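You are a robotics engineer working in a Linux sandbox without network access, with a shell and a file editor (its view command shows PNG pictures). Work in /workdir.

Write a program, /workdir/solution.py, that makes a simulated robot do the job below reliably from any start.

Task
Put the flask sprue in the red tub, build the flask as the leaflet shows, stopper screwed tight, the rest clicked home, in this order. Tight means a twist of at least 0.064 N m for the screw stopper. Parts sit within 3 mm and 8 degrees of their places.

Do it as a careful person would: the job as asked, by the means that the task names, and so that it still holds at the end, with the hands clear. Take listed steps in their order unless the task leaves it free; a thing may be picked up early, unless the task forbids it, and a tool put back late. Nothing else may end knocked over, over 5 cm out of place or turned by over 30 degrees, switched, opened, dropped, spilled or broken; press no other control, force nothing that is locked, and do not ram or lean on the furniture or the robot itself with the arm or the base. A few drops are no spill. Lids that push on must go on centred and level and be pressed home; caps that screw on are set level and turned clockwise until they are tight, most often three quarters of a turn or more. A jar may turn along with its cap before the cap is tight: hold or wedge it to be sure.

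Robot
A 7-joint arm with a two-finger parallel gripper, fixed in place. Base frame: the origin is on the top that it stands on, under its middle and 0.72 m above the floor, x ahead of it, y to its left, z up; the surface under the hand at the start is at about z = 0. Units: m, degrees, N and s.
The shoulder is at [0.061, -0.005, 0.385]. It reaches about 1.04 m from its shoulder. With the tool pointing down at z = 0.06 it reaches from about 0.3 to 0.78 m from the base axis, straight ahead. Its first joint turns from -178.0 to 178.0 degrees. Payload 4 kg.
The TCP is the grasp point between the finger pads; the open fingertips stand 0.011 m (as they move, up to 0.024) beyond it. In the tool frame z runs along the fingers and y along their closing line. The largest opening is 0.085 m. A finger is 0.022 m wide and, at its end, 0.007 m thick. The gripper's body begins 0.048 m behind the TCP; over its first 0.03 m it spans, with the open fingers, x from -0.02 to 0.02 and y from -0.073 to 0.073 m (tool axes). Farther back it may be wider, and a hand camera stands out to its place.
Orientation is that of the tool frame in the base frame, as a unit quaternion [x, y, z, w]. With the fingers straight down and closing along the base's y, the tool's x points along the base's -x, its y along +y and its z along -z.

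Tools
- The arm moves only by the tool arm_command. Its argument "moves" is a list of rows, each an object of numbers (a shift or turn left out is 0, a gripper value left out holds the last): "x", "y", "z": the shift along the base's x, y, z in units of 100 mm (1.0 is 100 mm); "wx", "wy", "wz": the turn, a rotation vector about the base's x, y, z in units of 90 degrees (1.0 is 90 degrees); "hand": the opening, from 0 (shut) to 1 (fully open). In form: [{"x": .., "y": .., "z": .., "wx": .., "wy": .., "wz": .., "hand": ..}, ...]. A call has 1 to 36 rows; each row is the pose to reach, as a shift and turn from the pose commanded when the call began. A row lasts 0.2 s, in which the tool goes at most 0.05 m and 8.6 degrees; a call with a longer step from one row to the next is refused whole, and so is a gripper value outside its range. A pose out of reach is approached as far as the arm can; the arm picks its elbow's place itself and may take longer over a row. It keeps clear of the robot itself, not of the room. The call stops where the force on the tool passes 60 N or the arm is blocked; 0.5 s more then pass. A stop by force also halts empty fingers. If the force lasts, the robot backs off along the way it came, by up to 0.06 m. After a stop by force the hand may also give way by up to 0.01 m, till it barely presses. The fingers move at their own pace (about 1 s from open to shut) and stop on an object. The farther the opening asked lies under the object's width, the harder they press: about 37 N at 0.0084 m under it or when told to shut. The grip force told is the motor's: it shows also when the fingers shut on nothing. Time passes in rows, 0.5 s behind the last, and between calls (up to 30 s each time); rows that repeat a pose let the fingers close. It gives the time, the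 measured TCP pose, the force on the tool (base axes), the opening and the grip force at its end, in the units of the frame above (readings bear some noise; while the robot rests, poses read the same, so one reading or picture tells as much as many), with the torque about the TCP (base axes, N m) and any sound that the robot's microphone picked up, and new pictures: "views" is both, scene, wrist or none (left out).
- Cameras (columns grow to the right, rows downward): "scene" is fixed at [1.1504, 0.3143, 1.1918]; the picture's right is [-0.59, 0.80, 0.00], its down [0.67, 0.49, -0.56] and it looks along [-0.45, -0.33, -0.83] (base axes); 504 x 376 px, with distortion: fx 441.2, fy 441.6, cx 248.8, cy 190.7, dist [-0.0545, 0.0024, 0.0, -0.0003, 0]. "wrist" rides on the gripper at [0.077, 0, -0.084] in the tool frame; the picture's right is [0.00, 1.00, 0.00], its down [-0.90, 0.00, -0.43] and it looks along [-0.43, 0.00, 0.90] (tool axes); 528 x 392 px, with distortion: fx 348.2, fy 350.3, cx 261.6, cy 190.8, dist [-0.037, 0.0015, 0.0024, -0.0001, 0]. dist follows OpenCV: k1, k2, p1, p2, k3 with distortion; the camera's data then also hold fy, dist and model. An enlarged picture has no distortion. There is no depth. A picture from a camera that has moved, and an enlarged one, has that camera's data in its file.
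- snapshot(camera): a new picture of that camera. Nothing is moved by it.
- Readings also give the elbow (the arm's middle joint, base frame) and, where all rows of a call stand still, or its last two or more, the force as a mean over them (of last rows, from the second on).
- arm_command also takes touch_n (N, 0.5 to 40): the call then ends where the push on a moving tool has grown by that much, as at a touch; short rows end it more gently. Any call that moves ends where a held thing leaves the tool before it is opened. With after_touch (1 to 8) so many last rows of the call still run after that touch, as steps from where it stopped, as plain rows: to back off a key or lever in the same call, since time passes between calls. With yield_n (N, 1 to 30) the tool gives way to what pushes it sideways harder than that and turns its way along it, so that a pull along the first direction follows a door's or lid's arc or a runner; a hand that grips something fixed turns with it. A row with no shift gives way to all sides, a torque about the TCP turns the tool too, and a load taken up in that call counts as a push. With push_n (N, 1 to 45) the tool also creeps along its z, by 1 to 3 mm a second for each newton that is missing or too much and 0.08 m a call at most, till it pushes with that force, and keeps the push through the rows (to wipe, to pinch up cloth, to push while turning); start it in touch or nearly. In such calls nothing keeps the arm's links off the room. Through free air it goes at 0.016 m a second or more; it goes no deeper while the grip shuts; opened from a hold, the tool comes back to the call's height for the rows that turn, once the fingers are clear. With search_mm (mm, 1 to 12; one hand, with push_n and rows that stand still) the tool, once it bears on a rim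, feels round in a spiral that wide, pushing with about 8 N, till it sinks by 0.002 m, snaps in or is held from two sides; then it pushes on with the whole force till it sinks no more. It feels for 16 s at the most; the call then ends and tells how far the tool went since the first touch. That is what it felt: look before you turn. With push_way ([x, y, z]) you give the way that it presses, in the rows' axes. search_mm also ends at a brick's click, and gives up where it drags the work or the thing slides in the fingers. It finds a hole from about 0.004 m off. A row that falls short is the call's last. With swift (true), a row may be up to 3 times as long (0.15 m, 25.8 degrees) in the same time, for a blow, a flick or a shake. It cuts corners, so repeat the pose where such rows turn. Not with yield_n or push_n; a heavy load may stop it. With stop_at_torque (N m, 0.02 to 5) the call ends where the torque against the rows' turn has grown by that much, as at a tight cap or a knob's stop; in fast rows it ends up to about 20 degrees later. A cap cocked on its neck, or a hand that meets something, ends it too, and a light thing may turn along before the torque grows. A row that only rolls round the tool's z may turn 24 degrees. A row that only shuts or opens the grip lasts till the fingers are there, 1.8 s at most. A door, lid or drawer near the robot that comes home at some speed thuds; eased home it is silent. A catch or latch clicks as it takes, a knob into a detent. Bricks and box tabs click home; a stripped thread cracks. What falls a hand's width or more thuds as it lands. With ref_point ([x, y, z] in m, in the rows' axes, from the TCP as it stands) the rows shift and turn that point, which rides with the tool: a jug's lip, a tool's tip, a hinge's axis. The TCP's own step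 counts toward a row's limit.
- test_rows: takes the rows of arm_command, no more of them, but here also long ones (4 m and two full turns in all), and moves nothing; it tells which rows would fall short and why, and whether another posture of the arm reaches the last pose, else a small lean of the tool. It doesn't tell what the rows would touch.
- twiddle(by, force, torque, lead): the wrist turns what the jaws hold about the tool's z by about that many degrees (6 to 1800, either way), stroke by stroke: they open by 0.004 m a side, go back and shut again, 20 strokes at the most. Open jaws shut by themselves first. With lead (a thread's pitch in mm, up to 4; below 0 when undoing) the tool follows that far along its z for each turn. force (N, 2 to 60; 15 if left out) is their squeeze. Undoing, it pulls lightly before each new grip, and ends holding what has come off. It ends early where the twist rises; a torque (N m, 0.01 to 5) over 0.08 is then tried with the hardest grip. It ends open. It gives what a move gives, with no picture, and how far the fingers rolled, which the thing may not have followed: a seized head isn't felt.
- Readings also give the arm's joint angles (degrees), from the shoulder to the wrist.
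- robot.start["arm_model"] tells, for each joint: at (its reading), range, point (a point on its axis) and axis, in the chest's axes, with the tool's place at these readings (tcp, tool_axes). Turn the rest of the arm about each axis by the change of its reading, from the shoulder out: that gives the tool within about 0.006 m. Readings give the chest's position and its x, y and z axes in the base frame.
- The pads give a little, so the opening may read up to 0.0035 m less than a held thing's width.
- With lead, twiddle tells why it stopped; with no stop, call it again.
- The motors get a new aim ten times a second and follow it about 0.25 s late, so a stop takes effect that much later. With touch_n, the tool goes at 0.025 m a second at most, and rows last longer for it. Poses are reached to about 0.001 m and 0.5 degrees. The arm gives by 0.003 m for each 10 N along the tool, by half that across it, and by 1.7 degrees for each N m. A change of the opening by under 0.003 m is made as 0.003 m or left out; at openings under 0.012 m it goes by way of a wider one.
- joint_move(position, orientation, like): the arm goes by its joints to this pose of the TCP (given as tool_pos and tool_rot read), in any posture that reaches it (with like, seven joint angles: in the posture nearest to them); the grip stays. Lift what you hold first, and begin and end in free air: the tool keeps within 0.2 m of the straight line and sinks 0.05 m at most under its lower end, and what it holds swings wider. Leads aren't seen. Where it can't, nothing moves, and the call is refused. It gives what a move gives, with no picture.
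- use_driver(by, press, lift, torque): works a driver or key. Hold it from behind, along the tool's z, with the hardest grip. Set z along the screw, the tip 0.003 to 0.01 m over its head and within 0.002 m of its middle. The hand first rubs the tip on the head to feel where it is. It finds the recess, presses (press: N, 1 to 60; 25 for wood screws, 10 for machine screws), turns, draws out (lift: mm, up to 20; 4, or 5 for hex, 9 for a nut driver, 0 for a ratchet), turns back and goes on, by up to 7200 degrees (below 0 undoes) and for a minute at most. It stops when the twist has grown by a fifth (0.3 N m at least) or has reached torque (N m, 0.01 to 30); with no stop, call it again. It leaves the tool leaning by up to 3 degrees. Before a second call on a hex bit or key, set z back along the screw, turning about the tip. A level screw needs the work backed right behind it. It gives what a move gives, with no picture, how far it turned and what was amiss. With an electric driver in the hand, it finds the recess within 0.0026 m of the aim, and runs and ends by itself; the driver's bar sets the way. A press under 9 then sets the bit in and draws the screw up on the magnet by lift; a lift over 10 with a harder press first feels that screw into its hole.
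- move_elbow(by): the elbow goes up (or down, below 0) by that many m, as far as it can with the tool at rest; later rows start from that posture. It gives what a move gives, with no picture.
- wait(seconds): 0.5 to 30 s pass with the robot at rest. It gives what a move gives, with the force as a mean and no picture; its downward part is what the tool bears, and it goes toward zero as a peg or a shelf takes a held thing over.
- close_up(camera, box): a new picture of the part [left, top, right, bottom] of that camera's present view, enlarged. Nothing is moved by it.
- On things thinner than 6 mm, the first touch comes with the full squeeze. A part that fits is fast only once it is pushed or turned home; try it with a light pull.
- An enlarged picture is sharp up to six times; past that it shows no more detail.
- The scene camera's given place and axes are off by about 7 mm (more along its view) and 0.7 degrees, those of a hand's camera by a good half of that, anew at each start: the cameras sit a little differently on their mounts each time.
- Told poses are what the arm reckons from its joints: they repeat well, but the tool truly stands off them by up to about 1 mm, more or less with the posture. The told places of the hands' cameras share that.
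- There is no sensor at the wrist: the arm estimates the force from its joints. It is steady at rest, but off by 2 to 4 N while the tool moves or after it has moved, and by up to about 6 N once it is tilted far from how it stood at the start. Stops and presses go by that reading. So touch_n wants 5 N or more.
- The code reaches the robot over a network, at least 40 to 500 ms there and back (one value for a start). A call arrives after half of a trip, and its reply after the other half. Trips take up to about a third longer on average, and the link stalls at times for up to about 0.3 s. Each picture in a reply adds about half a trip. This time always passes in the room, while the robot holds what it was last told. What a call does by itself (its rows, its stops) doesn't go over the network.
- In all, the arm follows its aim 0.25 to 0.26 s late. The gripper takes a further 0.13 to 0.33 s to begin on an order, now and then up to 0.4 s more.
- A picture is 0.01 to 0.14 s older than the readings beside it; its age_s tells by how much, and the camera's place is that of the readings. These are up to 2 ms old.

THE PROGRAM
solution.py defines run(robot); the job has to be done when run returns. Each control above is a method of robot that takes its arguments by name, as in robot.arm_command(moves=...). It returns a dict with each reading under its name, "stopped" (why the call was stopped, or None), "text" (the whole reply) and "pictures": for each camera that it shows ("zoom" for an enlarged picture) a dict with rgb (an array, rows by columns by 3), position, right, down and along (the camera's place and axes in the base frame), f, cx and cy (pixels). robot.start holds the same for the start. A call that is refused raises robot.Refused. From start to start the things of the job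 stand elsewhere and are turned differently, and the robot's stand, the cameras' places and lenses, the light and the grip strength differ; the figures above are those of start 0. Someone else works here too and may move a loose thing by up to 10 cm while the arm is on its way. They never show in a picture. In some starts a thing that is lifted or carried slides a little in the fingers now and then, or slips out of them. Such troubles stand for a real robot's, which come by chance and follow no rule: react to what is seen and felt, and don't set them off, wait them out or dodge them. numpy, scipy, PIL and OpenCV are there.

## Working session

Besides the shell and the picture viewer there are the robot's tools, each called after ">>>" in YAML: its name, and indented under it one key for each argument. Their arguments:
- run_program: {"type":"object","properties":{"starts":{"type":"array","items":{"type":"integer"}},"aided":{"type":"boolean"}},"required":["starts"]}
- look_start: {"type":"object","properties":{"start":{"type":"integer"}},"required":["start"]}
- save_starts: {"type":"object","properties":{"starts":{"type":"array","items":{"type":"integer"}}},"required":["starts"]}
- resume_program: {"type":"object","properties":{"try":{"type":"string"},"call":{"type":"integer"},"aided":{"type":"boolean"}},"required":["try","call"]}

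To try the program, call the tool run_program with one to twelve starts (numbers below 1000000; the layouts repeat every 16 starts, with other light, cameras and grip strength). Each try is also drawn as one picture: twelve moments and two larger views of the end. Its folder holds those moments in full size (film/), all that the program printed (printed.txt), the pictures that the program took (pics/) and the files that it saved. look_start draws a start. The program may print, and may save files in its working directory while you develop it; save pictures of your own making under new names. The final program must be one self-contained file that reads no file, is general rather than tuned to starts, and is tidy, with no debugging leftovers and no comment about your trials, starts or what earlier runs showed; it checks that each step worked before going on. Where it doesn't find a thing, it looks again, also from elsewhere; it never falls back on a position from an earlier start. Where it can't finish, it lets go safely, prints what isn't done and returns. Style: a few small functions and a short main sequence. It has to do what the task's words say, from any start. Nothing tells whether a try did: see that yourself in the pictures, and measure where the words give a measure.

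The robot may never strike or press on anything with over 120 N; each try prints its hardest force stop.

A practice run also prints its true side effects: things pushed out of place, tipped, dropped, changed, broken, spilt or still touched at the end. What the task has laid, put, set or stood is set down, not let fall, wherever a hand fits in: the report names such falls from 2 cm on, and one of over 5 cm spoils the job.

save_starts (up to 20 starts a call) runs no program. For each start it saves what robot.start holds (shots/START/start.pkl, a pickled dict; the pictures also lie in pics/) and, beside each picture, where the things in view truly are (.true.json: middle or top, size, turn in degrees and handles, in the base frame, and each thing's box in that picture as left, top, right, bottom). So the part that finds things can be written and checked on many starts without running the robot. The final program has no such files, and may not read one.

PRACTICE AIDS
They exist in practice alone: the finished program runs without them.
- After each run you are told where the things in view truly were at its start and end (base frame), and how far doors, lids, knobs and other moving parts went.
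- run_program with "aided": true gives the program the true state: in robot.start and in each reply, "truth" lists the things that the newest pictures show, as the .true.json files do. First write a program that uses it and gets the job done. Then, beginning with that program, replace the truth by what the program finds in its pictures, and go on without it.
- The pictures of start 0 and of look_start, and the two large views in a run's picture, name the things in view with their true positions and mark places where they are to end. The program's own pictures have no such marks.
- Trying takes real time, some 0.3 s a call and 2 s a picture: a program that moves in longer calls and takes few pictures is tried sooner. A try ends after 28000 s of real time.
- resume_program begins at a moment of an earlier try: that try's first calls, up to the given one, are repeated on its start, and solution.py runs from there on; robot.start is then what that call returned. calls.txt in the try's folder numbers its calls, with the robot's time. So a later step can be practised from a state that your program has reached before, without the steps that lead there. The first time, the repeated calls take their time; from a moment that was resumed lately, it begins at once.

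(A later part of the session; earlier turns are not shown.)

```bash
cd /workdir && ls && wc -l src/*.py && cat build.sh && cat src/00_head.py src/10_geom.py src/20_arm.py
```

```text
build.sh
dev
pics
runs
shots
solution.py
src
start0
tmp
   97 src/00_head.py
  122 src/10_geom.py
   86 src/20_arm.py
  201 src/30_plan.py
  193 src/40_see.py
  186 src/45_find.py
  257 src/50_handle.py
  330 src/60_job.py
 1472 total
#!/bin/bash
# usage: build.sh [extra files appended]
cd /workdir; cat src/*.py "$@" > solution.py; python -c "import ast;ast.parse(open('solution.py').read())"
"""Take the sprue out of the flask's shell, put it in the tub and build the flask on its fixture."""
import contextlib
import itertools
import re
from dataclasses import dataclass

import cv2
import numpy as np
from scipy.optimize import least_squares
from scipy.spatial.transform import Rotation


class Trouble(Exception):
    """A step did not work."""


# ---------------------------------------------------------------- the parts

# Ranges of brightness, redness and blueness, counted from those of the table.
COLOURS = {
    "wood": [(-0.9, 0.45), (-0.07, 0.08), (-0.11, 0.08)],
    "red": [(-1.6, 0.2), (0.33, 0.9), (-0.06, 0.25)],
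    "orange": [(-0.6, 0.6), (0.12, 0.5), (-0.5, -0.02)],
    "yellow": [(-2.2, 0.8), (-0.15, 0.14), (-1.6, -0.22)],
    "teal": [(-1.0, 0.55), (-0.9, -0.27), (0.1, 0.35)],
    "mint": [(-0.1, 0.9), (-0.7, -0.27), (0.1, 0.35)],
    "white": [(0.3, 1.2), (-0.25, -0.08), (-0.02, 0.3)],
    "paper": [(-0.5, 0.8), (-0.22, -0.09), (0.04, 0.25)],
    "black": [(-2.5, -0.15), (-0.24, -0.08), (0.1, 0.3)],
    "steel": [(-2.5, 1.2), (-0.25, -0.1), (0.12, 0.3)],
}


@dataclass
class Part:
    """A turned part. Its section is in mm; entry, release and seat count from the table, all else from its underside."""
    colour: str
    section: list
    width: float            # across the place where it is gripped
    tip: float              # height of the fingertips in that grip
    entry: float = 0.0      # where it first meets the flask
    seat: float = 0.0       # where it is home
    release: float = 0.0    # where it is let go, if the fingers cannot follow it home
    aside: float = 0.0      # from its axis to the grip, if it is taken by its wall
    play: float = 0.014     # how much wider the hand opens round it
    snap: float = 0.0       # the push that clicks it home
    press: float = None     # the opening at which the fingertips bear on its top
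    rests: tuple = (0,)     # the tilts in which it can come to rest after a fall
    leans: tuple = (45, 55, 35, 90)             # the angles from its axis at which the hand may take it when it lies
    yaws: tuple = tuple(range(0, 360, 15))      # the ways round that the hand may take it when it stands

    def __post_init__(self):
        self.section = np.array(self.section) / 1000
        self.radius, self.height = self.section.max(axis=0)
        self.shoulder = self.section[self.section[:, 0] == self.radius, 1].max()
        self.sharp = 0.07 if self.height > 0.18 else 0.12
        self.release, self.opening = self.release or self.seat, min(self.width + self.play, 0.085)


PARTS = {
    "sprue": Part("mint", [(0, 0), (3.7, 0), (3.7, 63), (0, 63)], width=0.008, tip=0.0205, rests=(90,),
                  leans=(90, 75, 105, 60, 120, 45, 135)),
    "foot": Part("teal", [(0, 0), (49, 0), (49, 8), (43.2, 8), (43.2, 20), (41.4, 20), (41.4, 4), (24.2, 4),
                          (24.2, 14.2), (21.8, 14.2), (21.8, 4), (0, 4)],
                 width=0.0042, tip=0.0097, entry=0.013, seat=0.006, aside=0.0422, play=0.01),
    "cushion": Part("red", [(0, 3), (12, 3), (13, 0), (19, 0), (20.5, 1.5), (20.5, 18.5), (19, 20), (13, 20), (12, 17), (0, 17)],
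                    width=0.041, tip=0.006, entry=0.0205, seat=0.010, release=0.0145, press=0.022, rests=(0, 90)),
    "liner": Part("steel", [(0, 0), (39, 0), (39, 131), (37, 141), (33, 149), (27.2, 155.3), (19, 155.3), (19, 169),
                            (16.2, 169), (14.8, 167.5), (14.8, 156), (36, 130), (36, 10), (0, 10)],
                  width=0.038, tip=0.157, entry=0.031, seat=0.0225, rests=(0, 90), leans=(80, 85, 90, 75)),
    "collar": Part("black", [(19.4, 0), (27, 0), (27, 10), (19.4, 10)],
                   width=0.0105, tip=0.002, entry=0.1915, seat=0.178, release=0.1895, aside=0.0217, play=0.01, press=0.042),
    "strainer": Part("yellow", [(0, 0), (14.4, 0), (14.4, 30), (19.1, 30), (19.1, 36), (18.2, 37), (13, 37), (13, 2), (0, 2)],
                     width=0.038, tip=0.023, entry=0.1915, seat=0.1615, release=0.166, press=0.022, rests=(0, 81, 180)),
    "shell": Part("mint", [(45, 0), (48, 0), (48, 138), (46.3, 150), (43.2, 160), (39, 170), (34.4, 178.5), (31, 178.5),
                           (31, 185), (29.5, 186.5), (25.5, 186.5), (25.5, 195), (24.2, 195), (22.3, 192.5), (22.3, 185.5),
                           (20.6, 185), (20.6, 179), (31, 174), (45, 138)],
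                  width=0.0515, tip=0.1875, entry=0.199, seat=0.014, snap=26.0, press=0.042, rests=(0, 90),
                  leans=(80, 85, 90, 75), yaws=(60, 75, 90, 105, 120, 240, 255, 270, 285, 300)),
    "gasket": Part("white", [(16.4, 0), (22, 0), (22, 8), (16.4, 8)],
                   width=0.0092, tip=0.0013, entry=0.209, seat=0.199, release=0.2077, aside=0.0174, play=0.008, snap=30.0, press=0.021),
    "stopper": Part("white", [(0, 0), (16, 0), (16, 11), (21, 11), (21, 25), (12.4, 25), (11.4, 24), (11.4, 20), (7, 20),
                              (7, 10), (0, 10)],
                    width=0.042, tip=0.006, entry=0.209, seat=0.2005, release=0.2065, rests=(0, 90, 180)),
    "spring": Part("steel", [(4.2, 0), (6.6, 0), (6.6, 20), (4.2, 20)],
                   width=0.013, tip=0.009, entry=0.226, seat=0.211, release=0.2165, rests=(0, 90)),
    "button": Part("orange", [(0, 11), (7.3, 11), (7.3, 0), (11, 0), (11, 15), (10, 16), (0, 16)],
                   width=0.022, tip=0.007, entry=0.231, seat=0.220, snap=15.0, press=0.0, rests=(0, 90, 180)),
    "inner cup": Part("teal", [(0, 28), (22.7, 28), (22.7, 0), (25, 0), (25, 28.2), (23.2, 30), (0, 30)],
                      width=0.050, tip=0.004, entry=0.236, seat=0.209, press=0.0, rests=(0, 90, 180)),
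    "cup": Part("white", [(0, 50), (26.6, 50), (26.6, 38), (32.4, 22), (32.4, 0), (34.6, 0), (34.6, 22), (28.8, 38), (28.8, 50),
                          (27.1, 52), (0, 52)],
                width=0.069, tip=0.004, entry=0.239, seat=0.194, release=0.195, snap=15.0, press=0.0, rests=(0, 102, 180)),
}
ORDER = list(PARTS)[1:]


# ---------------------------------------------------------------- geometry

UP = np.array([0.0, 0.0, 1.0])
SHOULDER = np.array([0.06, 0.0, 0.385])
UPPER_ARM, FOREARM, HAND = 0.4208, 0.3143, 0.3095
CAMERA_AT = np.array([0.077, 0.0, -0.0845])
CAMERA_AXES = np.array([[0.0, -0.903, -0.43], [1.0, 0.0, 0.0], [0.0, -0.43, 0.903]])


def turn(axis, degrees):
    axis = np.asarray(axis, float)
    return Rotation.from_rotvec(axis / np.linalg.norm(axis) * np.radians(degrees)).as_matrix()


def heading(degrees):
    return np.array([np.cos(np.radians(degrees)), np.sin(np.radians(degrees)), 0.0])


def bearing(vector):
    return np.degrees(np.arctan2(vector[1], vector[0]))


def wrap(degrees):
    return (degrees + 180.0) % 360.0 - 180.0


def attitude(yaw, lean=0.0):
    """Tool axes with a level closing line, the camera towards yaw and the fingers leaning that way."""
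    out, s, c = heading(yaw), np.sin(np.radians(lean)), np.cos(np.radians(lean))
    return np.column_stack([c * out + s * UP, [out[1], -out[0], 0.0], s * out - c * UP])


def yaw_and_lean(axes):
    yaw = bearing(axes[:, 1]) + 90.0
    return yaw, np.degrees(np.arctan2(axes[:, 2] @ heading(yaw), -axes[2, 2]))


class Thing:
    """Where a thing is: the middle of its underside and its axes. Tilted by 90 degrees, its top points along its yaw."""

    def __init__(self, at, yaw=0.0, tilt=0.0, spin=0.0, axes=None):
        self.at = np.array(at, float)
        self.axes = turn(UP, yaw) @ turn([0, 1, 0], tilt) @ turn(UP, spin) if axes is None else axes
        self.upright, self.lying = self.axes[2, 2] > 0.7, abs(self.axes[2, 2]) <= 0.7
        self.yaw = bearing(self.axes[:, 2 if self.lying else 0])

    def point(self, height):
        return self.at + height * self.axes[:, 2]

    def seen_from(self, position, axes):
        return Thing(axes.T @ (self.at - position), axes=axes.T @ self.axes)

    def carried_to(self, position, axes):
        return Thing(position + axes @ self.at, axes=axes @ self.axes)


def resting(part, spot, axes):
    """The part as it rests with these axes, its middle over the spot."""
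    depth = part.section @ [np.hypot(*axes[2, :2]), -axes[2, 2]]
    return Thing(spot - part.height / 2 * axes[:, 2] * [1, 1, 0] + depth.max() * UP, axes=axes)


def carrying(hold, place):
    """The tool pose at which a thing, held so, is at this place."""
    axes = place.axes @ hold.axes.T
    return place.at - axes @ hold.at, axes


def fingertip(opening):
    """How far the fingertips stand beyond the TCP at this opening."""
    return np.sqrt(0.0575 ** 2 - (opening / 2 - 0.0057) ** 2) - 0.0328


def posture(position, axes, like=(0.0,) * 7):
    """The joint angles for this tool pose with the elbow up and the wrist turned most like that."""
    arm = position - HAND * axes[:, 2] - SHOULDER
    span = np.linalg.norm(arm)
    bend = np.arccos(np.clip((span ** 2 - UPPER_ARM ** 2 - FOREARM ** 2) / (2 * UPPER_ARM * FOREARM), -1.0, 1.0))
    lift = np.arccos(arm[2] / span) - np.arctan2(FOREARM * np.sin(bend), UPPER_ARM + FOREARM * np.cos(bend))
    local = attitude(bearing(arm), 180.0 - np.degrees(lift + bend)).T @ axes
    wrists = [np.degrees([np.arctan2(side * local[1, 2], -side * local[0, 2]),
                          side * np.arccos(np.clip(local[2, 2], -1.0, 1.0)),
                          np.arctan2(side * local[2, 1], side * local[2, 0])]) for side in (1, -1)]
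    wrist = min(wrists, key=lambda angles: abs(angles[0] - like[4]))
    return np.r_[bearing(arm), np.degrees(lift), 0.0, np.degrees(bend), wrist]


def stance(joints):
    """Tool position, tool axes, elbow and wrist at these joint angles."""
    angles = np.radians(joints) * [1, 1, -1, 1, -1, 1, -1]
    axes, points = np.eye(3), [SHOULDER]
    for length, pair in zip((UPPER_ARM, FOREARM, HAND), angles[:6].reshape(3, 2)):
        axes = axes @ Rotation.from_euler("ZY", pair).as_matrix()
        points.append(points[-1] + length * axes[:, 2])
    return points[3], axes @ turn(UP, 180.0 - joints[6]), points[1], points[2]


def within_reach(position, axes):
    """The nearest position on the same level at which the wrist is neither too far nor too near."""
    arm = position - HAND * axes[:, 2] - SHOULDER
    least, most = np.sqrt(np.maximum(np.array([0.272, 0.724]) ** 2 - arm[2] ** 2, 0.01))
    out = np.hypot(arm[0], arm[1])
    return position + heading(bearing(arm)) * (np.clip(out, least, most) - out)


def supple(position, axes, margin=0.0):
    """Whether the wrist's joints stay clear of their ends at this pose."""
    return (np.abs(posture(position, axes)[4:]) < np.array([170.0, 114.0, 170.0]) - margin).all()


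def reachable(position, axes):
    """Whether the tool can take this pose and rise from it."""
    return all(np.allclose(within_reach(p, axes), p) and supple(p, axes, [20, 3, 3]) for p in (position, position + 0.06 * UP))


def line(start, end, step):
    """The poses from one pose to another, close enough together to be the rows of a move."""
    shift, spin = end[0] - start[0], Rotation.from_matrix(end[1] @ start[1].T).as_rotvec()
    count = int(max(np.linalg.norm(shift) / step, np.degrees(np.linalg.norm(spin)) / 7.5)) + 1
    return [(start[0] + shift * k, Rotation.from_rotvec(spin * k).as_matrix() @ start[1]) for k in np.arange(1, count + 1) / count]


# ---------------------------------------------------------------- the arm

class Arm:
    """The robot's controls in metres and tool axes, with the latest readings and sounds."""

    def __init__(self, robot):
        self.robot, self.heard, self.mount, self.lens = robot, [], np.zeros(6), robot.start["pictures"]["wrist"]
        self.holding, self.hold, self.asked, self.wood = None, None, 0.085, None
        self.read(robot.start)

    def read(self, reply):
        self.position = np.array(reply["tool_pos"])
        self.axes = Rotation.from_quat(reply["tool_rot"]).as_matrix()
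        self.force = np.array(reply["wrist_force"])
        self.opening, self.squeeze, self.joints = reply["grip_width"], reply["finger_force"], reply["joint angles"]
        self.stopped = reply["stopped"] or ("out of reach" if "out of reach" in reply["text"] else None)
        self.heard += re.findall(r"heard: (.*)", reply["text"])
        return reply

    def follow(self, poses, opening=None, step=0.04, **options):
        """Pass through the poses along straight lines. False if the arm was stopped on the way."""
        self.asked = self.asked if opening is None else opening
        poses = [pose for leg in zip([(self.position, self.axes), *poses], poses) for pose in line(*leg, step)]
        for first in range(0, len(poses), 36):
            rows = []
            for position, axes in poses[first:first + 36]:
                spin = Rotation.from_matrix(axes @ self.axes.T).as_rotvec(degrees=True)
                numbers = np.r_[(position - self.position) * 10, spin / 90].tolist()
                rows.append(dict(zip(("x", "y", "z", "wx", "wy", "wz"), numbers)))
                if opening is not None:
                    rows[-1]["hand"] = float(np.clip(opening / 0.085, 0.0, 1.0))
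            self.read(self.robot.arm_command(moves=rows, **options))
            if self.stopped:
                return False
        return True

    def move(self, position, axes=None, step=0.03, **options):
        return self.follow([(position, self.axes if axes is None else axes)], step=step, **options)

    def settle(self, position, axes):
        """Go there, then make up for what the arm fell short."""
        return self.move(position, axes) and self.move(position, axes)

    def rise(self, by, **options):
        return self.move(self.position + by * UP, **options)

    def grip(self, opening):
        self.follow([(self.position, self.axes)], opening=opening)

    def gripping(self):
        return self.opening > self.asked + 0.002

    def has_heard(self, sound):
        return any(sound in sounds for sounds in self.heard)

    def push(self, force, rows=6, **options):
        """Press straight down with this force."""
        self.follow([(self.position, self.axes)] * rows, push_n=force, push_way=[0, 0, -1], **options)

    def swing(self, goal):
        """Go to this posture by the joints, in short legs, so that the elbow stays up."""
        way = np.abs(goal - self.joints)
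        there = way.max() < 12 and np.linalg.norm(stance(goal)[0] - self.position) < 0.01
        for joints in () if there else np.linspace(self.joints, goal, int(way[:6].max() / 50) + 2)[1:]:
            position, axes = stance(joints)[:2]
            try:
                self.read(self.robot.joint_move(position=position.tolist(), like=joints.tolist(),
                                                orientation=Rotation.from_matrix(axes).as_quat().tolist()))
            except self.robot.Refused:
                self.move(position, axes)
            if self.stopped:
                return False
        return True

    def look(self, at=None, size=0.0):
        """A picture from the hand's camera, enlarged to show a ball of this size round that point."""
        rows, across = self.lens["rgb"].shape[:2]
        box = np.array([0, 0, across, rows])
        if at is not None:
            seen = (at - self.position - self.axes @ CAMERA_AT) @ self.axes @ CAMERA_AXES
            half = np.clip(self.lens["f"] * size / 2 / seen[2] / rows, 0.085, 0.5) * box[2:]
            middle = np.clip(seen[:2] / seen[2] * self.lens["f"] + box[2:] / 2, half, box[2:] - half)
            box = np.r_[middle - half, middle + half].astype(int)
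        return View(self.robot.close_up(camera="wrist", box=box.tolist())["pictures"]["zoom"], self)
```

```bash
cd /workdir && cat src/30_plan.py src/40_see.py
```

```text
# ---------------------------------------------------------------- room to move

ENOUGH = 0.005
STAND = [(0.06, 0.0, 0.055, 0.42), (-0.07, 0.165, 0.04, 2.0), (0.0, 0.0, 0.125, 0.06)]
PLATE_MIDDLE, PLATE_HALF = np.array([0.01, 0.042, 0.0]), np.array([0.111, 0.173, 0.103])


def columns(name, thing):
    """Upright cylinders (x, y, radius, top) that cover the thing; with the leaflet, the wall behind it too."""
    if name == "leaflet":
        spots = [(-0.016 - back, b, 0.022, 0.04 + 0.235 * min(1, back / 0.14))
                 for back in np.linspace(0, 0.17, 8) for b in np.linspace(-0.195, 0.195, 17)]
        spots += [(-0.24, b, 0.04, 2.0) for b in np.linspace(-0.7, 0.7, 29)]
    elif name == "tub":
        spots = [(a, b, 0.013, 0.046) for a in np.linspace(-0.047, 0.047, 7) for b in np.linspace(-0.047, 0.047, 7)]
    elif name == "fixture":
        spots = [(a, b, 0.012, 0.0105 if min(abs(a), abs(b)) > 0.05 else 0.006)
                 for a in np.linspace(-0.055, 0.055, 8) for b in np.linspace(-0.055, 0.055, 8)] + [(0, 0, 0.056, 0.013)]
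    elif name == "shell" and thing.lying:
        spots = ([(a, b, 0.025, 0.097) for a in np.linspace(0.018, 0.135, 7) for b in (-0.024, 0.024)]
                 + [(0.15, 0, 0.042, 0.09), (0.172, 0, 0.03, 0.078)]
                 + [(a, 0, 0.007, 0.053) for a in np.linspace(0.2, 0.245, 6)]
                 + [(a, b, 0.015, 0.04) for a in np.linspace(0.055, 0.13, 5) for b in (-0.066, 0.066)])
    elif thing.lying:
        part = PARTS[name]
        spots = [(a, 0, part.radius, 2 * part.radius) for a in np.linspace(0.1, 0.9, 5) * part.height]
    elif name == "shell":
        spots = [(0, 0, 0.049, 0.17), (0, 0, 0.038, 0.187), (0, 0, 0.03, 0.195), (0, 0, 0.006, 0.248),
                 (0.06, 0, 0.012, 0.143), (0.078, 0, 0.012, 0.143)]
    elif name == "foot":
        spots = [(0, 0, 0.049, 0.008), (0, 0, 0.0242, 0.0142)] + [(*0.0423 * heading(angle)[:2], 0.002, 0.02) for angle in range(0, 360, 12)]
    elif name == "liner":
        spots = [(0, 0, 0.039, 0.156), (0, 0, 0.02, 0.169)]
    else:
        spots = [(0, 0, PARTS[name].radius, PARTS[name].height)]
    ahead, left, base = heading(thing.yaw), heading(thing.yaw + 90), thing.at[2] * thing.upright
    return [(*(thing.at + a * ahead + b * left)[:2], radius, base + top) for a, b, radius, top in spots]


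def obstacles(things, but=()):
    return np.array(STAND + [c for name, thing in things.items() if name not in but for c in columns(name, thing)])


def hand_balls(opening):
    """Balls (x, y, z, radius) in the tool frame that cover the fingers, the gripper, the cameras and the wrist."""
    tip, half = fingertip(opening), opening / 2
    finger = [(half + 0.006, tip - back, 0.0065) for back in (0.006, 0.016, 0.027)]
    finger += [(half + 0.017, tip - 0.047, 0.012), (0.034 + 0.62 * half, -0.052, 0.013), (0.048 + 0.25 * half, -0.075, 0.013)]
    balls = [(x, side * y, z, radius) for y, z, radius in finger for x in (-0.006, 0.006) for side in (-1, 1)]
    balls += [(0, y, -0.07, 0.021) for y in (-0.018, 0.018)] + [(0.06, y, -0.148, 0.026) for y in (-0.022, 0.022)]
    balls += [(-0.044, 0, -0.102, 0.02), (0.084, 0, -0.095, 0.02), (0, 0, -0.125, 0.04)]
    return np.array(balls + [(0, 0, z, 0.045) for z in (-0.17, -0.215, -0.26, -0.31)])


def gap(balls, blocks):
    """The least distance from the balls to the cylinders and to the plate of the robot's stand."""
    across = np.hypot(balls[:, None, 0] - blocks[:, 0], balls[:, None, 1] - blocks[:, 1]) - blocks[:, 2]
    plate = (np.abs(balls[:, :3] - PLATE_MIDDLE) - PLATE_HALF).max(axis=1)
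    return (np.c_[np.maximum(across, balls[:, None, 2] - blocks[:, 3]), plate] - balls[:, 3:]).min()


def room(position, axes, opening, blocks):
    """How far hand and forearm stay from the obstacles, and all but the fingers from the table."""
    elbow, wrist = stance(posture(position, axes))[2:]
    balls = hand_balls(opening)
    balls[:, :3] = position + balls[:, :3] @ axes.T
    balls = np.vstack([balls, np.c_[np.linspace(wrist, elbow, 6), np.full(6, 0.048)]])
    return min(gap(balls, blocks), (balls[12:, 2] - balls[12:, 3]).min())


def climb(position, axes, height):
    """Poses straight up to this height, drawn in where the arm is too short, as far as the wrist can follow."""
    levels = np.linspace(position[2], height, int(abs(height - position[2]) / 0.035) + 2)
    poses = [(within_reach(np.r_[position[:2], z], axes), axes) for z in levels]
    return poses[:1] + list(itertools.takewhile(lambda pose: supple(*pose), poses[1:]))


def chord(start, end, height):
    """Postures in short legs from one to the other, with the tool on a straight line at this height as far as the arm allows."""
    def miss(arm, wrist, aim):
        return (stance(np.r_[arm[:2], 0.0, arm[2], wrist])[0] - SHOULDER - aim) * [1, 1, 3]

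    count, postures = int(np.abs(end - start)[:6].max() / 45) + 2, []
    first, last = (stance(joints)[0] - SHOULDER for joints in (start, end))
    for joints, aim, swing in zip(*(np.linspace(*pair, count) for pair in ((start, end), (first, last), (bearing(first), bearing(last))))):
        out = max(np.hypot(*aim[:2]), min(np.hypot(*first[:2]), np.hypot(*last[:2]), 0.35))
        aim = out * heading(swing) + max(aim[2], height - SHOULDER[2]) * UP
        low, high = np.array([-175.0, min(start[1], end[1], 0.0), 10.0]), np.array([175.0, 120.0, 138.0])
        joints[[0, 1, 3]] = least_squares(miss, np.clip(joints[[0, 1, 3]], low, high), bounds=(low, high), args=(joints[4:], aim),
                                          x_scale=100.0, xtol=1e-3).x
        postures.append(joints)
    return postures


def travel(arm, position, axes, blocks, opening=None):
    """Rise, swing over everything and come down at the pose."""
    widest, load = max(arm.opening, opening or 0.0), load_balls(arm.holding, arm.hold)

    def clearance(at, turned):
        balls = np.c_[at + load[:, :3] @ turned.T, load[:, 3]]
        return min((balls[:, 2] - balls[:, 3]).min(), gap(balls, blocks), room(at, turned, widest, blocks), 0.02)

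    best = -np.inf
    for height in np.arange(min(max(arm.position[2], position[2]), 0.55), 0.6, 0.02):
        ways = climb(arm.position, arm.axes, height), climb(position, axes, height)[::-1]
        ends = posture(*ways[0][-1], arm.joints), posture(*ways[1][0])
        over = [ends[0], *chord(*ends, height), ends[1]]
        least = min(clearance(*stance(joints)[:2]) for leg in zip(over[1:-2], over[2:-1]) for joints in np.linspace(*leg, 10))
        if least > best + 0.002:
            best, (up, down), postures = least, ways, over
        if best > 0.0175:
            break
    if best < min(clearance(*up[-1]), 0.0) - 0.002:
        raise Trouble("there is no free way for the arm")
    if not (arm.follow(up[1:]) and all(map(arm.swing, postures)) and arm.follow(down, None if arm.holding else opening)):
        raise Trouble(f"the arm was stopped on its way: {arm.stopped}")


def load_balls(name, hold):
    """Balls in the tool frame that cover what the hand holds."""
    if name not in ORDER:
        return np.array([[0.0, 0.0, 0.01, 0.035 if name else 0.015]])
    part = PARTS[name]
    balls = [(*hold.point(height), part.radius) for height in np.linspace(part.radius, max(part.radius, part.tip), 4)]
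    return np.array(balls + ([(*hold.point(0.09), 0.088)] if name == "shell" else []))


def grip_pose(part, thing, yaw, lean):
    """Where the tool stands when it holds the part. Yaw and lean count in the part's own axes, turned over if it is upside down."""
    axes, side, tip = attitude(yaw, lean), 1.0 if lean >= 0 else -1.0, part.tip
    beyond = np.interp(abs(lean), [0, 45, 65, 80], [-0.011, -0.001, 0.004, 0.013])
    if not thing.upright:
        if not thing.lying:
            thing, tip = Thing(thing.point(part.height)), part.height - part.shoulder - 0.005
        deepest = max(part.radius - 0.002, 0.6 * part.radius + 0.002)
        short = max(beyond + 0.022 * max(-axes[2, 2], 0.0) - deepest, 0.0)
        beyond, tip = beyond - short, max(tip + 1.4 * short * axes[2, 2], 0.002)
    position = tip * UP + side * beyond * heading(yaw) + axes @ [side * 0.011, part.aside, -fingertip(part.width)]
    return thing.at + thing.axes @ position, thing.axes @ axes


def ease(pose, opening, blocks):
    """The room round the hand, as far as it matters, less a little for a twisted wrist."""
    if not reachable(*pose):
        return -1.0
    return min(room(*pose, opening, blocks), 0.018) - 1e-5 * np.abs(posture(*pose)[4::2]).sum()


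def vantage(spot, distance, blocks, yaws=range(0, 360, 30)):
    """The easiest and most upright pose from which the open fingers point at the spot from this far."""
    attitudes = [attitude(yaw, lean) for lean in (0, 20, -20, 40, -40, 60) for yaw in yaws]
    return max(((spot - distance * axes[:, 2], axes) for axes in attitudes), key=lambda pose: ease(pose, 0.085, blocks) - 0.01 * pose[1][2, 2])


def best_grip(part, places, blocks, lean=0):
    """The easiest grip with this lean that suits all these places, as (ease, yaw, lean)."""
    yaws = [bearing(-places[0].axes[2]) + 180 * (lean < 0)] if places[0].lying else part.yaws
    return max((min(ease(grip_pose(part, place, yaw, lean), part.opening, blocks) for place in places), yaw, lean) for yaw in yaws)


def grips(name, thing, blocks):
    """The grips (ease, yaw, lean) that leave room for the hand: the roomy ones with the best lean first."""
    sizes = range(0, 66, 10) if thing.upright else PARTS[name].leans
    found = [grip for size in sizes
             for grip in sorted((best_grip(PARTS[name], [thing], blocks, lean) for lean in {size, -size}), reverse=True)]
    return sorted((grip for grip in found if grip[0] > 0.001), key=lambda grip: -min(grip[0], ENOUGH))


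def best_turn(part, hold, spot, blocks):
    """The easiest way to have the held part stand at this spot, as (ease, place).

    A short part that is not held from above can only be laid down, such that the hand can take it again from its top.
    """
    def free(place):
        again = max(best_grip(part, [place], blocks, lean)[0] for lean in (45, -45)) if place.lying else 1.0
        return min(ease(carrying(hold, place), part.opening, blocks), again), place

    across, along = hold.axes[::2, 2]
    axes = attitude(0, np.degrees(np.arctan(along / across))) @ hold.axes if along > -0.3 and part.height < 0.1 else np.eye(3)
    return max((free(resting(part, spot, turn(UP, yaw) @ axes)) for yaw in range(0, 360, 15)), key=lambda pair: pair[0])


def free_place(name, hold, table, blocks, near):
    """A roomy place on the table, near these points, where the held part can be set down and taken again; or None."""
    part, grid = PARTS[name], level_grid((0.12, -0.7), (0.8, 0.7), cell=0.015).reshape(-1, 3)
    spots = np.array([spot for spot in grid
                      if 0.3 < np.linalg.norm((spot - SHOULDER)[:2]) < 0.66 and inside(table, spot) > part.radius + 0.03])
    wide = blocks[:, 2] + 0.03 * (blocks[:, 3] > 0.08) + 0.04 * (name == "shell") * (blocks[:, 3] > 0.03)
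    gaps = (np.linalg.norm(spots[:, None, :2] - blocks[:, :2], axis=2) - wide).min(axis=1) - part.radius
    merit = np.minimum(gaps, 0.035) - 0.02 * sum(np.linalg.norm(spots - point, axis=1) for point in near)
    best = 0.0, None
    for index in [index for index in np.argsort(-merit) if gaps[index] > 0.008][:80]:
        free, place = best_turn(part, hold, spots[index], blocks)
        if place.upright:
            free = min(free, best_grip(part, [place], blocks)[0] - ENOUGH / 2)
        best = (free, place) if free > best[0] + 0.001 else best
        if free > 1.4 * ENOUGH:
            break
    return best[1]


# ---------------------------------------------------------------- pictures

CELL = 0.002
ROUND = np.array([heading(angle) for angle in range(0, 360, 20)])


class View:
    """A picture with its camera, whose mount is corrected by what the arm has measured."""

    def __init__(self, picture, arm):
        self.picture, self.rgb, self.known = picture, picture["rgb"].astype(np.float32), {}
        self.tones = tones(cv2.GaussianBlur(self.rgb, (0, 0), 0.7))
        arm.wood = wood_tone(self.tones) if arm.wood is None else arm.wood
        self.tones -= arm.wood
        self.remount(arm.mount)
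        self.free = np.ones(self.rgb.shape[:2], np.float32)
        for block in finger_blocks(arm.opening):
            corners = self.project(arm.position + block @ arm.axes.T)
            cv2.fillConvexPoly(self.free, cv2.convexHull(corners.astype(np.int32)), 0.0)

    def remount(self, mount):
        told = Rotation.from_matrix(np.column_stack([self.picture[key] for key in ("right", "down", "along")]))
        self.origin = self.picture["position"] + told.apply(mount[:3])
        self.axes = (told * Rotation.from_rotvec(mount[3:])).as_matrix()
        return self

    def project(self, points):
        seen = (points - self.origin) @ self.axes
        return seen[..., :2] / np.maximum(seen[..., 2:], 0.01) * self.picture["f"] + [self.picture["cx"], self.picture["cy"]]

    def on_level(self, pixels, height):
        rays = (pixels - [self.picture["cx"], self.picture["cy"]]) / self.picture["f"] @ self.axes[:, :2].T + self.axes[:, 2]
        return self.origin + rays * (height - self.origin[2]) / rays[..., 2:]

    def likeness(self, colour):
        """For each pixel, from 0 to 1, how well it has this colour."""
        if colour not in self.known:
            low, high = np.float32(COLOURS[colour]).T
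            off = np.maximum(np.maximum(low - self.tones, self.tones - high), 0) / np.float32([0.25, 0.05, 0.06])
            self.known[colour] = np.exp(-(off * off).sum(axis=2)) * self.free
        return self.known[colour]

    def sample(self, image, points):
        """The image's values at a two-dimensional array of points; zero outside the picture."""
        return cv2.remap(image, self.project(points).astype(np.float32), None, cv2.INTER_LINEAR)


def finger_blocks(opening):
    """The corners, in the tool frame, of blocks that cover the pads and their links."""
    half, tip = opening / 2, fingertip(opening)
    pad = [(0.011, half - 0.001, half + 0.009, tip), (0.012, half - 0.001, half + 0.0145, tip - 0.006),
           (0.012, half - 0.001, half + 0.0145, tip - 0.04)]
    link = [(0.012, half + 0.006, half + 0.018, tip - 0.018), (0.018, half + 0.004, half + 0.034, tip - 0.042),
            (0.02, 0.008, half + 0.04, -0.06)]
    return [np.array([(x * deep, side * y, z) for deep, *ys, z in block for y in ys for x in (-1, 1)])
            for block in (pad, link) for side in (-1, 1)]


def tones(rgb):
    """Brightness, redness and blueness, as logarithms."""
    red, green, blue = np.moveaxis(np.log(rgb + 8.0), -1, 0)
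    return np.stack([green, red - green, blue - green], axis=-1)


def wood_tone(picture):
    """The tones of the table in a picture of it: those of the warmest colour that fills much of its brighter half."""
    pixels = picture.reshape(-1, 3)
    bright = pixels[pixels[:, 0] > np.median(pixels[:, 0])]
    warm = np.array_split(bright[np.argsort(bright[:, 1] - bright[:, 2])], 5)[3]
    return np.median(pixels[(np.abs(pixels - np.median(warm, axis=0)) < [0.5, 0.06, 0.08]).all(axis=1)], axis=0)


def level_grid(low, high, height=0.0, cell=CELL):
    x, y = np.meshgrid(np.arange(low[0], high[0], cell), np.arange(low[1], high[1], cell))
    return np.stack([x, y, np.full_like(x, height)], axis=-1)


def hull(points):
    return cv2.convexHull(np.float32(points[:, :2]))


def inside(polygon, point):
    return cv2.pointPolygonTest(polygon, (float(point[0]), float(point[1])), True)


def find_table(views, spot, fixture):
    """The outline of the wooden top round this spot, as far as the views show it; square with the fixture, if that is known."""
    grid = level_grid(spot - 0.9, spot + 0.9, cell=0.006)
    wood = np.max([view.sample(view.likeness("wood") * (view.tones[..., 0] > -0.35), grid) for view in views], axis=0)
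    patches = cv2.connectedComponents(cv2.morphologyEx(np.uint8(wood > 0.8), cv2.MORPH_OPEN, np.ones((5, 5))))[1]
    large = np.flatnonzero(np.bincount(patches[(np.linalg.norm(grid - spot, axis=2) < 0.55) & (patches > 0)]) > 500)
    points = np.vstack([spot + 0.05 * ROUND, grid[np.isin(patches, large)]])
    if fixture:
        points = points @ fixture.axes
        points = np.array(list(itertools.product(*zip(points.min(axis=0), points.max(axis=0))))) @ fixture.axes.T
    return hull(points)


def next_station(table, views, blocks):
    """The pose, high up and well within the table's edges, that shows the most of what these views show least."""
    cells = np.array([cell for cell in level_grid((-1, -1), (1, 1), cell=0.04).reshape(-1, 3)
                      if inside(table, cell) > -0.1 and 0.15 < np.linalg.norm(cell) < 1.05])

    def shows(origin, axes):
        seen = (cells - origin) @ axes
        across, down = np.abs(seen[:, 0] / seen[:, 2]), seen[:, 1] / seen[:, 2]
        return (across < 0.65) & (down > -0.5) & (down < np.where(across < 0.3, 0.5, 0.12))

    def merit(pose):
        eye = pose[0] + pose[1] @ CAMERA_AT
        again = any(np.linalg.norm(eye - view.origin) < 0.07 for view in views)
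        return wanted @ shows(eye, pose[1] @ CAMERA_AXES) + 800 * min(inside(table, eye) - 0.17, 0.0) - 300 * again

    wanted = 0.25 ** sum(shows(view.origin, view.axes).astype(int) for view in views) * np.ones(len(cells))
    poses = [(SHOULDER * [1, 1, 0] + out * heading(swing) + 0.42 * UP, attitude(swing, lean))
             for out, lean in ((0.29, 0), (0.34, 10), (0.39, 15), (0.5, 20), (0.61, 20), (0.72, 25)) for swing in range(-150, 151, 6)]
    return next(pose for pose in sorted(poses, key=merit, reverse=True) if room(*pose, 0.085, blocks) > 0.035)


# ---------------------------------------------------------------- fitting outlines

def outline(section, eye):
    """The visible creases and limbs of a turned part, as points and tangents in its own frame."""
    points, tangents, sides = [], [], np.roll(section, -1, axis=0) - section
    for (r, z), before, (wider, higher) in zip(section, np.roll(sides, 1, axis=0), sides):
        outs = np.array([heading(angle) for angle in np.linspace(0, 360, int(3000 * r), endpoint=False)]).reshape(-1, 3)
        facing = [up * (outs @ eye - r) - out * (eye[2] - z) for out, up in (before, (wider, higher))]
        outs = outs[(facing[0] * facing[1] < 0) | (abs(wrap(bearing((wider, higher)) - bearing(before))) > 25)]
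        points += list(r * outs + z * UP)
        tangents += list(np.cross(UP, outs))
        cosine = (r + wider / higher * (eye[2] - z)) / (np.hypot(*eye[:2]) + 1e-6) if r > 0 and higher > 0 else 1.0
        for side in (-1, 1) if abs(cosine) < 1 else ():
            out = heading(bearing(eye) + side * np.degrees(np.arccos(cosine)))
            for up in np.arange(0.001, higher, 0.002):
                points.append((r + wider / higher * up) * out + (z + up) * UP)
                tangents.append(UP + wider / higher * out)
    points, solid = np.array(points), np.zeros((1100, 300), np.uint8)
    solid = cv2.erode(cv2.fillPoly(solid, [np.int32(section * 5000 + [0, 5])], 1), np.ones((3, 3)))
    sight = (eye - points) / np.linalg.norm(eye - points, axis=1, keepdims=True)
    rays = points[:, None] + sight[:, None] * np.linspace(0.022, 0.46, 120)[:, None] ** 2
    places = np.stack([np.hypot(rays[..., 0], rays[..., 1]), rays[..., 2] + 0.001], axis=-1) * 5000
    seen = ~cv2.remap(solid, places.astype(np.float32), None, cv2.INTER_NEAREST).any(axis=1)
    return points[seen], np.array(tangents)[seen]


def edge_scores(view, section, thing, twists, blur):
    """For each small twist (shift, turn) of the thing: how well its outline then lies on edges of the picture."""
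    points, tangents = (local @ thing.axes.T for local in outline(section, (view.origin - thing.at) @ thing.axes))
    free = view.sample(view.free, (thing.at + points)[None])[0] > 0.99 if len(points) else []
    if sum(free) <= 0.25 * len(free):
        return np.zeros(len(twists))
    points, tangents = points[free], tangents[free]
    along = view.project(thing.at + points + 1e-4 * tangents) - view.project(thing.at + points)
    u, v = (along / np.linalg.norm(along, axis=1, keepdims=True)).T
    smooth = cv2.GaussianBlur(tones(view.rgb), (0, 0), blur) * np.float32([0.3, 0.45, 0.45]) * blur
    right, down = cv2.Sobel(smooth, -1, 1, 0), cv2.Sobel(smooth, -1, 0, 1)
    tensor = np.dstack([(right * right).sum(2), (right * down).sum(2), (down * down).sum(2)])
    arms = points - thing.axes[:, 2] * section[:, 1].max() / 2
    moved = thing.at + points + twists[:, None, :3] + np.cross(twists[:, None, 3:], arms)
    contrast = np.sqrt(np.abs((view.sample(tensor, moved) * np.c_[v * v, -2 * u * v, u * u]).sum(axis=2)))
    return (contrast / (contrast + 0.12)).mean(axis=1)


def fit(views, section, thing, freedoms):
    """The pose, within these twists either way, at which the outline fits best, and how well it stands out."""
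    pixel = np.linalg.norm(views[0].origin - thing.point(section[:, 1].max())) / views[0].picture["f"]
    freedoms, middle = np.array(freedoms, float), section[:, 1].max() / 2

    def scores(twists, blur):
        return np.mean([edge_scores(view, section, thing, twists, max(1.0, blur / pixel)) for view in views], axis=0)

    for steps, scale in ((7 if len(freedoms) < 3 else 4, 1.0), (3, 0.25), (2, 0.07), (2, 0.02)):
        twists = np.array(list(itertools.product(np.linspace(-scale, scale, 2 * steps + 1), repeat=len(freedoms)))) @ freedoms
        best = twists[np.argmax(scores(twists, 0.5 * np.abs(twists[:, :3]).max() / steps) - 1e-3 * np.linalg.norm(twists, axis=1))]
        thing = twisted(thing, middle, best)
    around = scores(np.array(shifts(*(size * heading(angle) for size in (0.0, 0.004, 0.007) for angle in range(0, 360, 45)))), 0.0003)
    return thing, around[0] - around[8:].mean()


def twisted(thing, height, twist):
    """The thing after a small shift and a small turn about its axis's point at this height."""
    axes = Rotation.from_rotvec(twist[3:]).as_matrix() @ thing.axes
    return Thing(thing.point(height) + twist[:3] - height * axes[:, 2], axes=axes)


def shifts(*vectors):
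    return [np.r_[vector, 0, 0, 0] for vector in vectors]


def turns(*vectors):
    return [np.r_[0, 0, 0, vector] for vector in vectors]
```

```bash
cd /workdir && cat src/45_find.py
```

```text
# ---------------------------------------------------------------- finding things

def square(half):
    return lambda ahead, left: np.maximum(np.abs(ahead), np.abs(left)) - half


def ring(inner, outer):
    return lambda ahead, left: np.maximum(np.hypot(ahead, left) - outer, inner - np.hypot(ahead, left))


def side_view(part):
    """The shape of a part that lies on its side."""
    rim = part.section[np.flatnonzero(part.section[:, 1] == 0)[-1]:np.argmax(part.section[:, 1]) + 1]
    return lambda ahead, left: np.maximum(np.abs(left) - np.interp(ahead + part.height / 2, rim[:, 1], rim[:, 0]),
                                          np.abs(ahead) - part.height / 2)


def leaflet_foot(ahead, left):
    """The shape of the strip along the leaflet's lower edge; what lies behind it does not count."""
    return np.where(ahead > -0.03, np.maximum(ahead, np.abs(left) - 0.21), 1.0)


def matches(views, area, colour, level, shape, reach, yaws=(0.0,), count=1, margin=0.06):
    """The places (score, point, yaw) in the area where this shape, on this level, has the colour and stands out from the table."""
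    corners = area.reshape(-1, 2)
    grid = level_grid(corners.min(axis=0) - 0.2, corners.max(axis=0) + 0.2, level)
    sums = np.float32([0.0, 0.0, 0.002])
    for view in views:
        weight = np.float32((view.origin[2] - level) / np.linalg.norm(view.origin - grid, axis=2, keepdims=True)) ** 8
        glare = (view.tones[..., 0] > 0.2) & (view.likeness(colour) < 0.5) & (colour in ("red", "orange", "teal"))
        layers = np.dstack([view.likeness(colour), view.likeness("wood"), view.free]) * np.float32(1 - 0.9 * glare)[..., None]
        sums = sums + weight * view.sample(layers, grid)
    own, wood = sums[..., 0] / sums[..., 2], sums[..., 1] / sums[..., 2]
    reach, best, turned, found = np.ceil(reach / CELL + 6) * CELL, np.zeros_like(own), np.zeros_like(own), []
    for yaw in yaws:
        local = level_grid((-reach, -reach), (reach + CELL / 2,) * 2) @ turn(UP, yaw)
        outside = shape(local[..., 0], local[..., 1])
        core, rim = (mask / mask.sum() for mask in (outside < -0.0005, (outside > 0.003) & (outside < 0.011)))
        score = cv2.filter2D(own, -1, core - 0.7 * rim) * (0.6 + 0.4 * cv2.filter2D(wood, -1, rim))
        best, turned = np.maximum(best, score), np.where(score > best, yaw, turned)
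    while len(found) < count and best.max() > 0.1:
        cell = np.unravel_index(np.argmax(best), best.shape)
        if inside(area, grid[cell]) > -margin:
            found.append((float(best[cell]), grid[cell] * [1, 1, 0], float(turned[cell])))
        best[np.linalg.norm(grid - grid[cell], axis=2) < 0.025] = -1.0
    return found


FITTINGS = {
    "fixture": dict(colour="black", level=0.006, shape=square(0.065), reach=0.093, yaws=range(0, 90, 3), margin=-0.06),
    "tub": dict(colour="red", level=0.03, shape=square(0.056), reach=0.08, yaws=range(0, 90, 5), margin=0.12),
    "leaflet": dict(colour="paper", level=0.004, shape=leaflet_foot, reach=0.215, yaws=range(0, 360, 3), margin=-0.03),
}


def find_fittings(views, area, names):
    """The fixture, the tub and the leaflet, as far as the pictures show them."""
    return {name: Thing(at, yaw) for name in names for score, at, yaw in matches(views, area, **FITTINGS[name]) if score > 0.3}


def silhouette_score(views, part, thing):
    """How much more of the part's colour there is inside its silhouette than just round it."""
    skin = thing.at + (part.section[:, None, :1] * ROUND + part.section[:, None, 1:] * UP).reshape(-1, 3) @ thing.axes.T
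    own, shown = np.zeros(3), np.ones(3)
    for view in views:
        rim = np.int32(hull(view.project(skin)).round())
        (left, top), (right, bottom) = np.maximum([rim.min(axis=(0, 1)) - 8, rim.max(axis=(0, 1)) + 8], 0)
        zones = np.zeros_like(view.free[top:bottom, left:right], np.uint8)
        if zones.size:
            cv2.fillConvexPoly(cv2.polylines(zones, [rim - [left, top]], True, 1, 10), rim - [left, top], 2)
            own += np.bincount(zones.ravel(), view.likeness(part.colour)[top:bottom, left:right].ravel(), 3)
            shown += np.bincount(zones.ravel(), view.free[top:bottom, left:right].ravel(), 3)
    return (own / shown) @ [0, -1, 1]


def slide_to_silhouette(views, part, thing):
    """Slide and turn the thing over the table while its silhouette fits better; returns (score, thing)."""
    best = silhouette_score(views, part, thing), thing
    for step in part.radius * np.array([0.5, 0.5, 0.25, 0.25, 0.12, 0.12, 0.06]):
        tries = [twisted(best[1], part.height / 2, sign * twist) for twist in on_table(part, best[1], step) for sign in (1, -1)]
        best = max([best, *((silhouette_score(views, part, other), other) for other in tries)], key=lambda pair: pair[0])
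    return best


def sightings(views, area, name, fallen, expected=()):
    """The likeliest places of a part, by its colour and then by its outline, as (score, name, thing, eye that saw it best).

    A hollow part that is upside down shows most edges of the upright one too, so that pose gets a head start.
    """
    part = PARTS[name]
    widest = part.section[part.section[:, 0] > 0.8 * part.radius]
    outer, level = widest[np.argmax(widest[:, 1])]
    places = matches(views, area, part.colour, level, ring(part.section[:, 0].min() if part.aside else -1.0, outer), outer, count=3)
    guesses, found = [(score, Thing(at)) for score, at, _ in places], []
    if fallen and any(part.rests):
        lying = matches(views, area, part.colour, part.radius, side_view(part), np.hypot(part.radius, part.height / 2),
                        range(0, 360, 5), count=3 if part.height > 0.06 else 1)
        lying = [(score, at, yaw + by) for score, at, yaw in lying for by in range(0, 360, 60 if part.height < 0.06 else 180)]
        guesses = [slide_to_silhouette(views, part, resting(part, at, Thing(at, yaw, tilt, 61.0).axes))
                   for tilt in part.rests for _, at, yaw in (lying if tilt % 180 else places)]
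    for score, thing in guesses + [(silhouette_score(views, part, thing), thing) for thing in expected]:
        top = thing.point(part.height)[None, None]
        near = sorted((view for view in views if view.sample(view.free, top)[0, 0] > 0.5), key=lambda view: np.linalg.norm(view.origin - top))
        fits = [(*fit([view], part.section, thing, on_table(part, thing, 0.008)), view.origin) for view in near[:2]]
        if fits:
            thing, sharp, eye = max(fits, key=lambda entry: entry[1])
            found.append((score + 2 * sharp + 0.13 * (thing.axes[2, 2] < -0.7), name, thing, eye))
    return found


def on_table(part, thing, by):
    """The freedoms of a part that rests on a level surface."""
    return shifts([by, 0, 0], [0, by, 0]) + (turns([0, 0, by / (0.01 + part.height / 2)]) if thing.lying else [])


FLAT = {"fixture": ("black", "steel"), "foot": ("teal", "mint")}      # a fallen part of another colour can be seen on these


def hides(name, thing, point, eye):
    """Whether the thing takes up the place under this point, or stands between it and the eye."""
    spots, sight = np.array(columns(name, thing)), np.vstack([point * [1, 1, 0], np.linspace(point, eye, 40)])[:, None]
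    return ((np.linalg.norm(sight[..., :2] - spots[:, :2], axis=2) < spots[:, 2] - 0.004) & (sight[..., 2] < spots[:, 3])).any()


def enter(seen, things, least=0.4):
    """Enter each part that is missing among the things, at its likeliest place that they leave open; returns their scores."""
    scores = {}
    for score, name, thing, eye in sorted(seen, key=lambda entry: -entry[0]):
        middle, others = thing.point(PARTS[name].height / 2), [other for other in things if PARTS[name].colour in FLAT.get(other, COLOURS)]
        if score > least and name not in things and not any(hides(other, things[other], middle, eye) for other in others):
            things[name], scores[name] = thing, score
    return scores


def find_handle(views, shell):
    """The yaw at which a narrow bar of the shell's colour stands out from it, and how clearly."""
    yaws = np.arange(0.0, 360.0, 0.5)
    ahead, left = (np.array([heading(yaw + by) for yaw in yaws])[:, None] for by in (0, 90))
    bar = shell.at + 0.134 * UP + ahead * np.linspace(0.056, 0.078, 10)[:, None]
    scores = 0.0
    for view in views:
        colour = np.maximum(view.likeness("mint"), view.likeness("teal"))
        own, *beside = (np.mean([view.sample(colour, bar + by * left).mean(axis=1) for by in offsets], axis=0)
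                        for offsets in (np.linspace(-0.007, 0.007, 8), np.linspace(0.008, 0.012, 4), np.linspace(-0.012, -0.008, 4)))
        scores += np.maximum(own - np.maximum(*beside), 0)
    near = np.abs(wrap(yaws - yaws[np.argmax(scores)])) < 8
    return bearing(np.maximum(scores[near] - scores.max() / 2, 0) @ ahead[near, 0]), scores.max()


# ---------------------------------------------------------------- calibration

def bolts(x, y, yaw):
    return np.array([[x, y, 0.0093] + 0.0752 * heading(yaw + corner) for corner in (45, 135, 225, 315)])


def bright_spots(view):
    """The middles of the bright spots that are as large and as round as a bolt's head."""
    grey, scale = cv2.GaussianBlur(view.rgb.min(axis=2), (0, 0), 0.7), view.picture["f"] / view.origin[2]
    window = np.ones((int(0.016 * scale) | 1,) * 2)
    top, ground = cv2.dilate(grey, window), cv2.morphologyEx(grey, cv2.MORPH_OPEN, window)
    _, _, boxes, middles = cv2.connectedComponentsWithStats(np.uint8((grey > (top + ground) / 2) & (top > 1.5 * ground + 10)))
    return [middle for (_, _, wide, high, size), middle in zip(boxes, middles)
            if 25e-6 < size / scale ** 2 < 130e-6 and max(wide, high) < 1.5 * min(wide, high) and size > 0.55 * wide * high]


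def calibrate(arm, fixture):
    """Measure the fixture and the camera's mount together, from the four bolts as seen from five poses."""
    seen, swing = [], bearing(fixture.at - SHOULDER)
    for aside, height, yaw in ((0.06, 0.31, -90), (0, 0.2, -90), (0, 0.2, 0), (0, 0.2, 90), (-0.06, 0.31, 90)):
        travel(arm, fixture.at + aside * heading(swing + 90) + height * UP, attitude(swing + yaw), obstacles({}))
        view = arm.look(fixture.at, 0.19)
        seen += [(view, number, spot) for spot in bright_spots(view)
                 for number, bolt in enumerate(bolts(*fixture.at[:2], fixture.yaw))
                 if np.linalg.norm(view.on_level(spot, bolt[2]) - bolt) < 0.02]

    def misses(guess):
        pixels = [view.remount(guess[3:]).project(bolts(*guess[:3])[number]) - spot for view, number, spot in seen]
        return np.r_[np.ravel(pixels), guess[3:6] / 0.013, guess[6:] / 0.023]

    guess = np.r_[fixture.at[:2], fixture.yaw, arm.mount]
    for loss in ("soft_l1", "cauchy"):
        guess = least_squares(misses, guess, x_scale=[1e-3, 1e-3, 0.1] + [1e-3] * 6, loss=loss).x
    if (np.abs(misses(guess)[:-6].reshape(-1, 2)).max(axis=1, initial=0) < 1.5).sum() < 9:
        raise Trouble("the fixture's bolts were not seen")
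    arm.mount = guess[3:]
    return Thing(np.r_[guess[:2], 0.0], guess[2])
```

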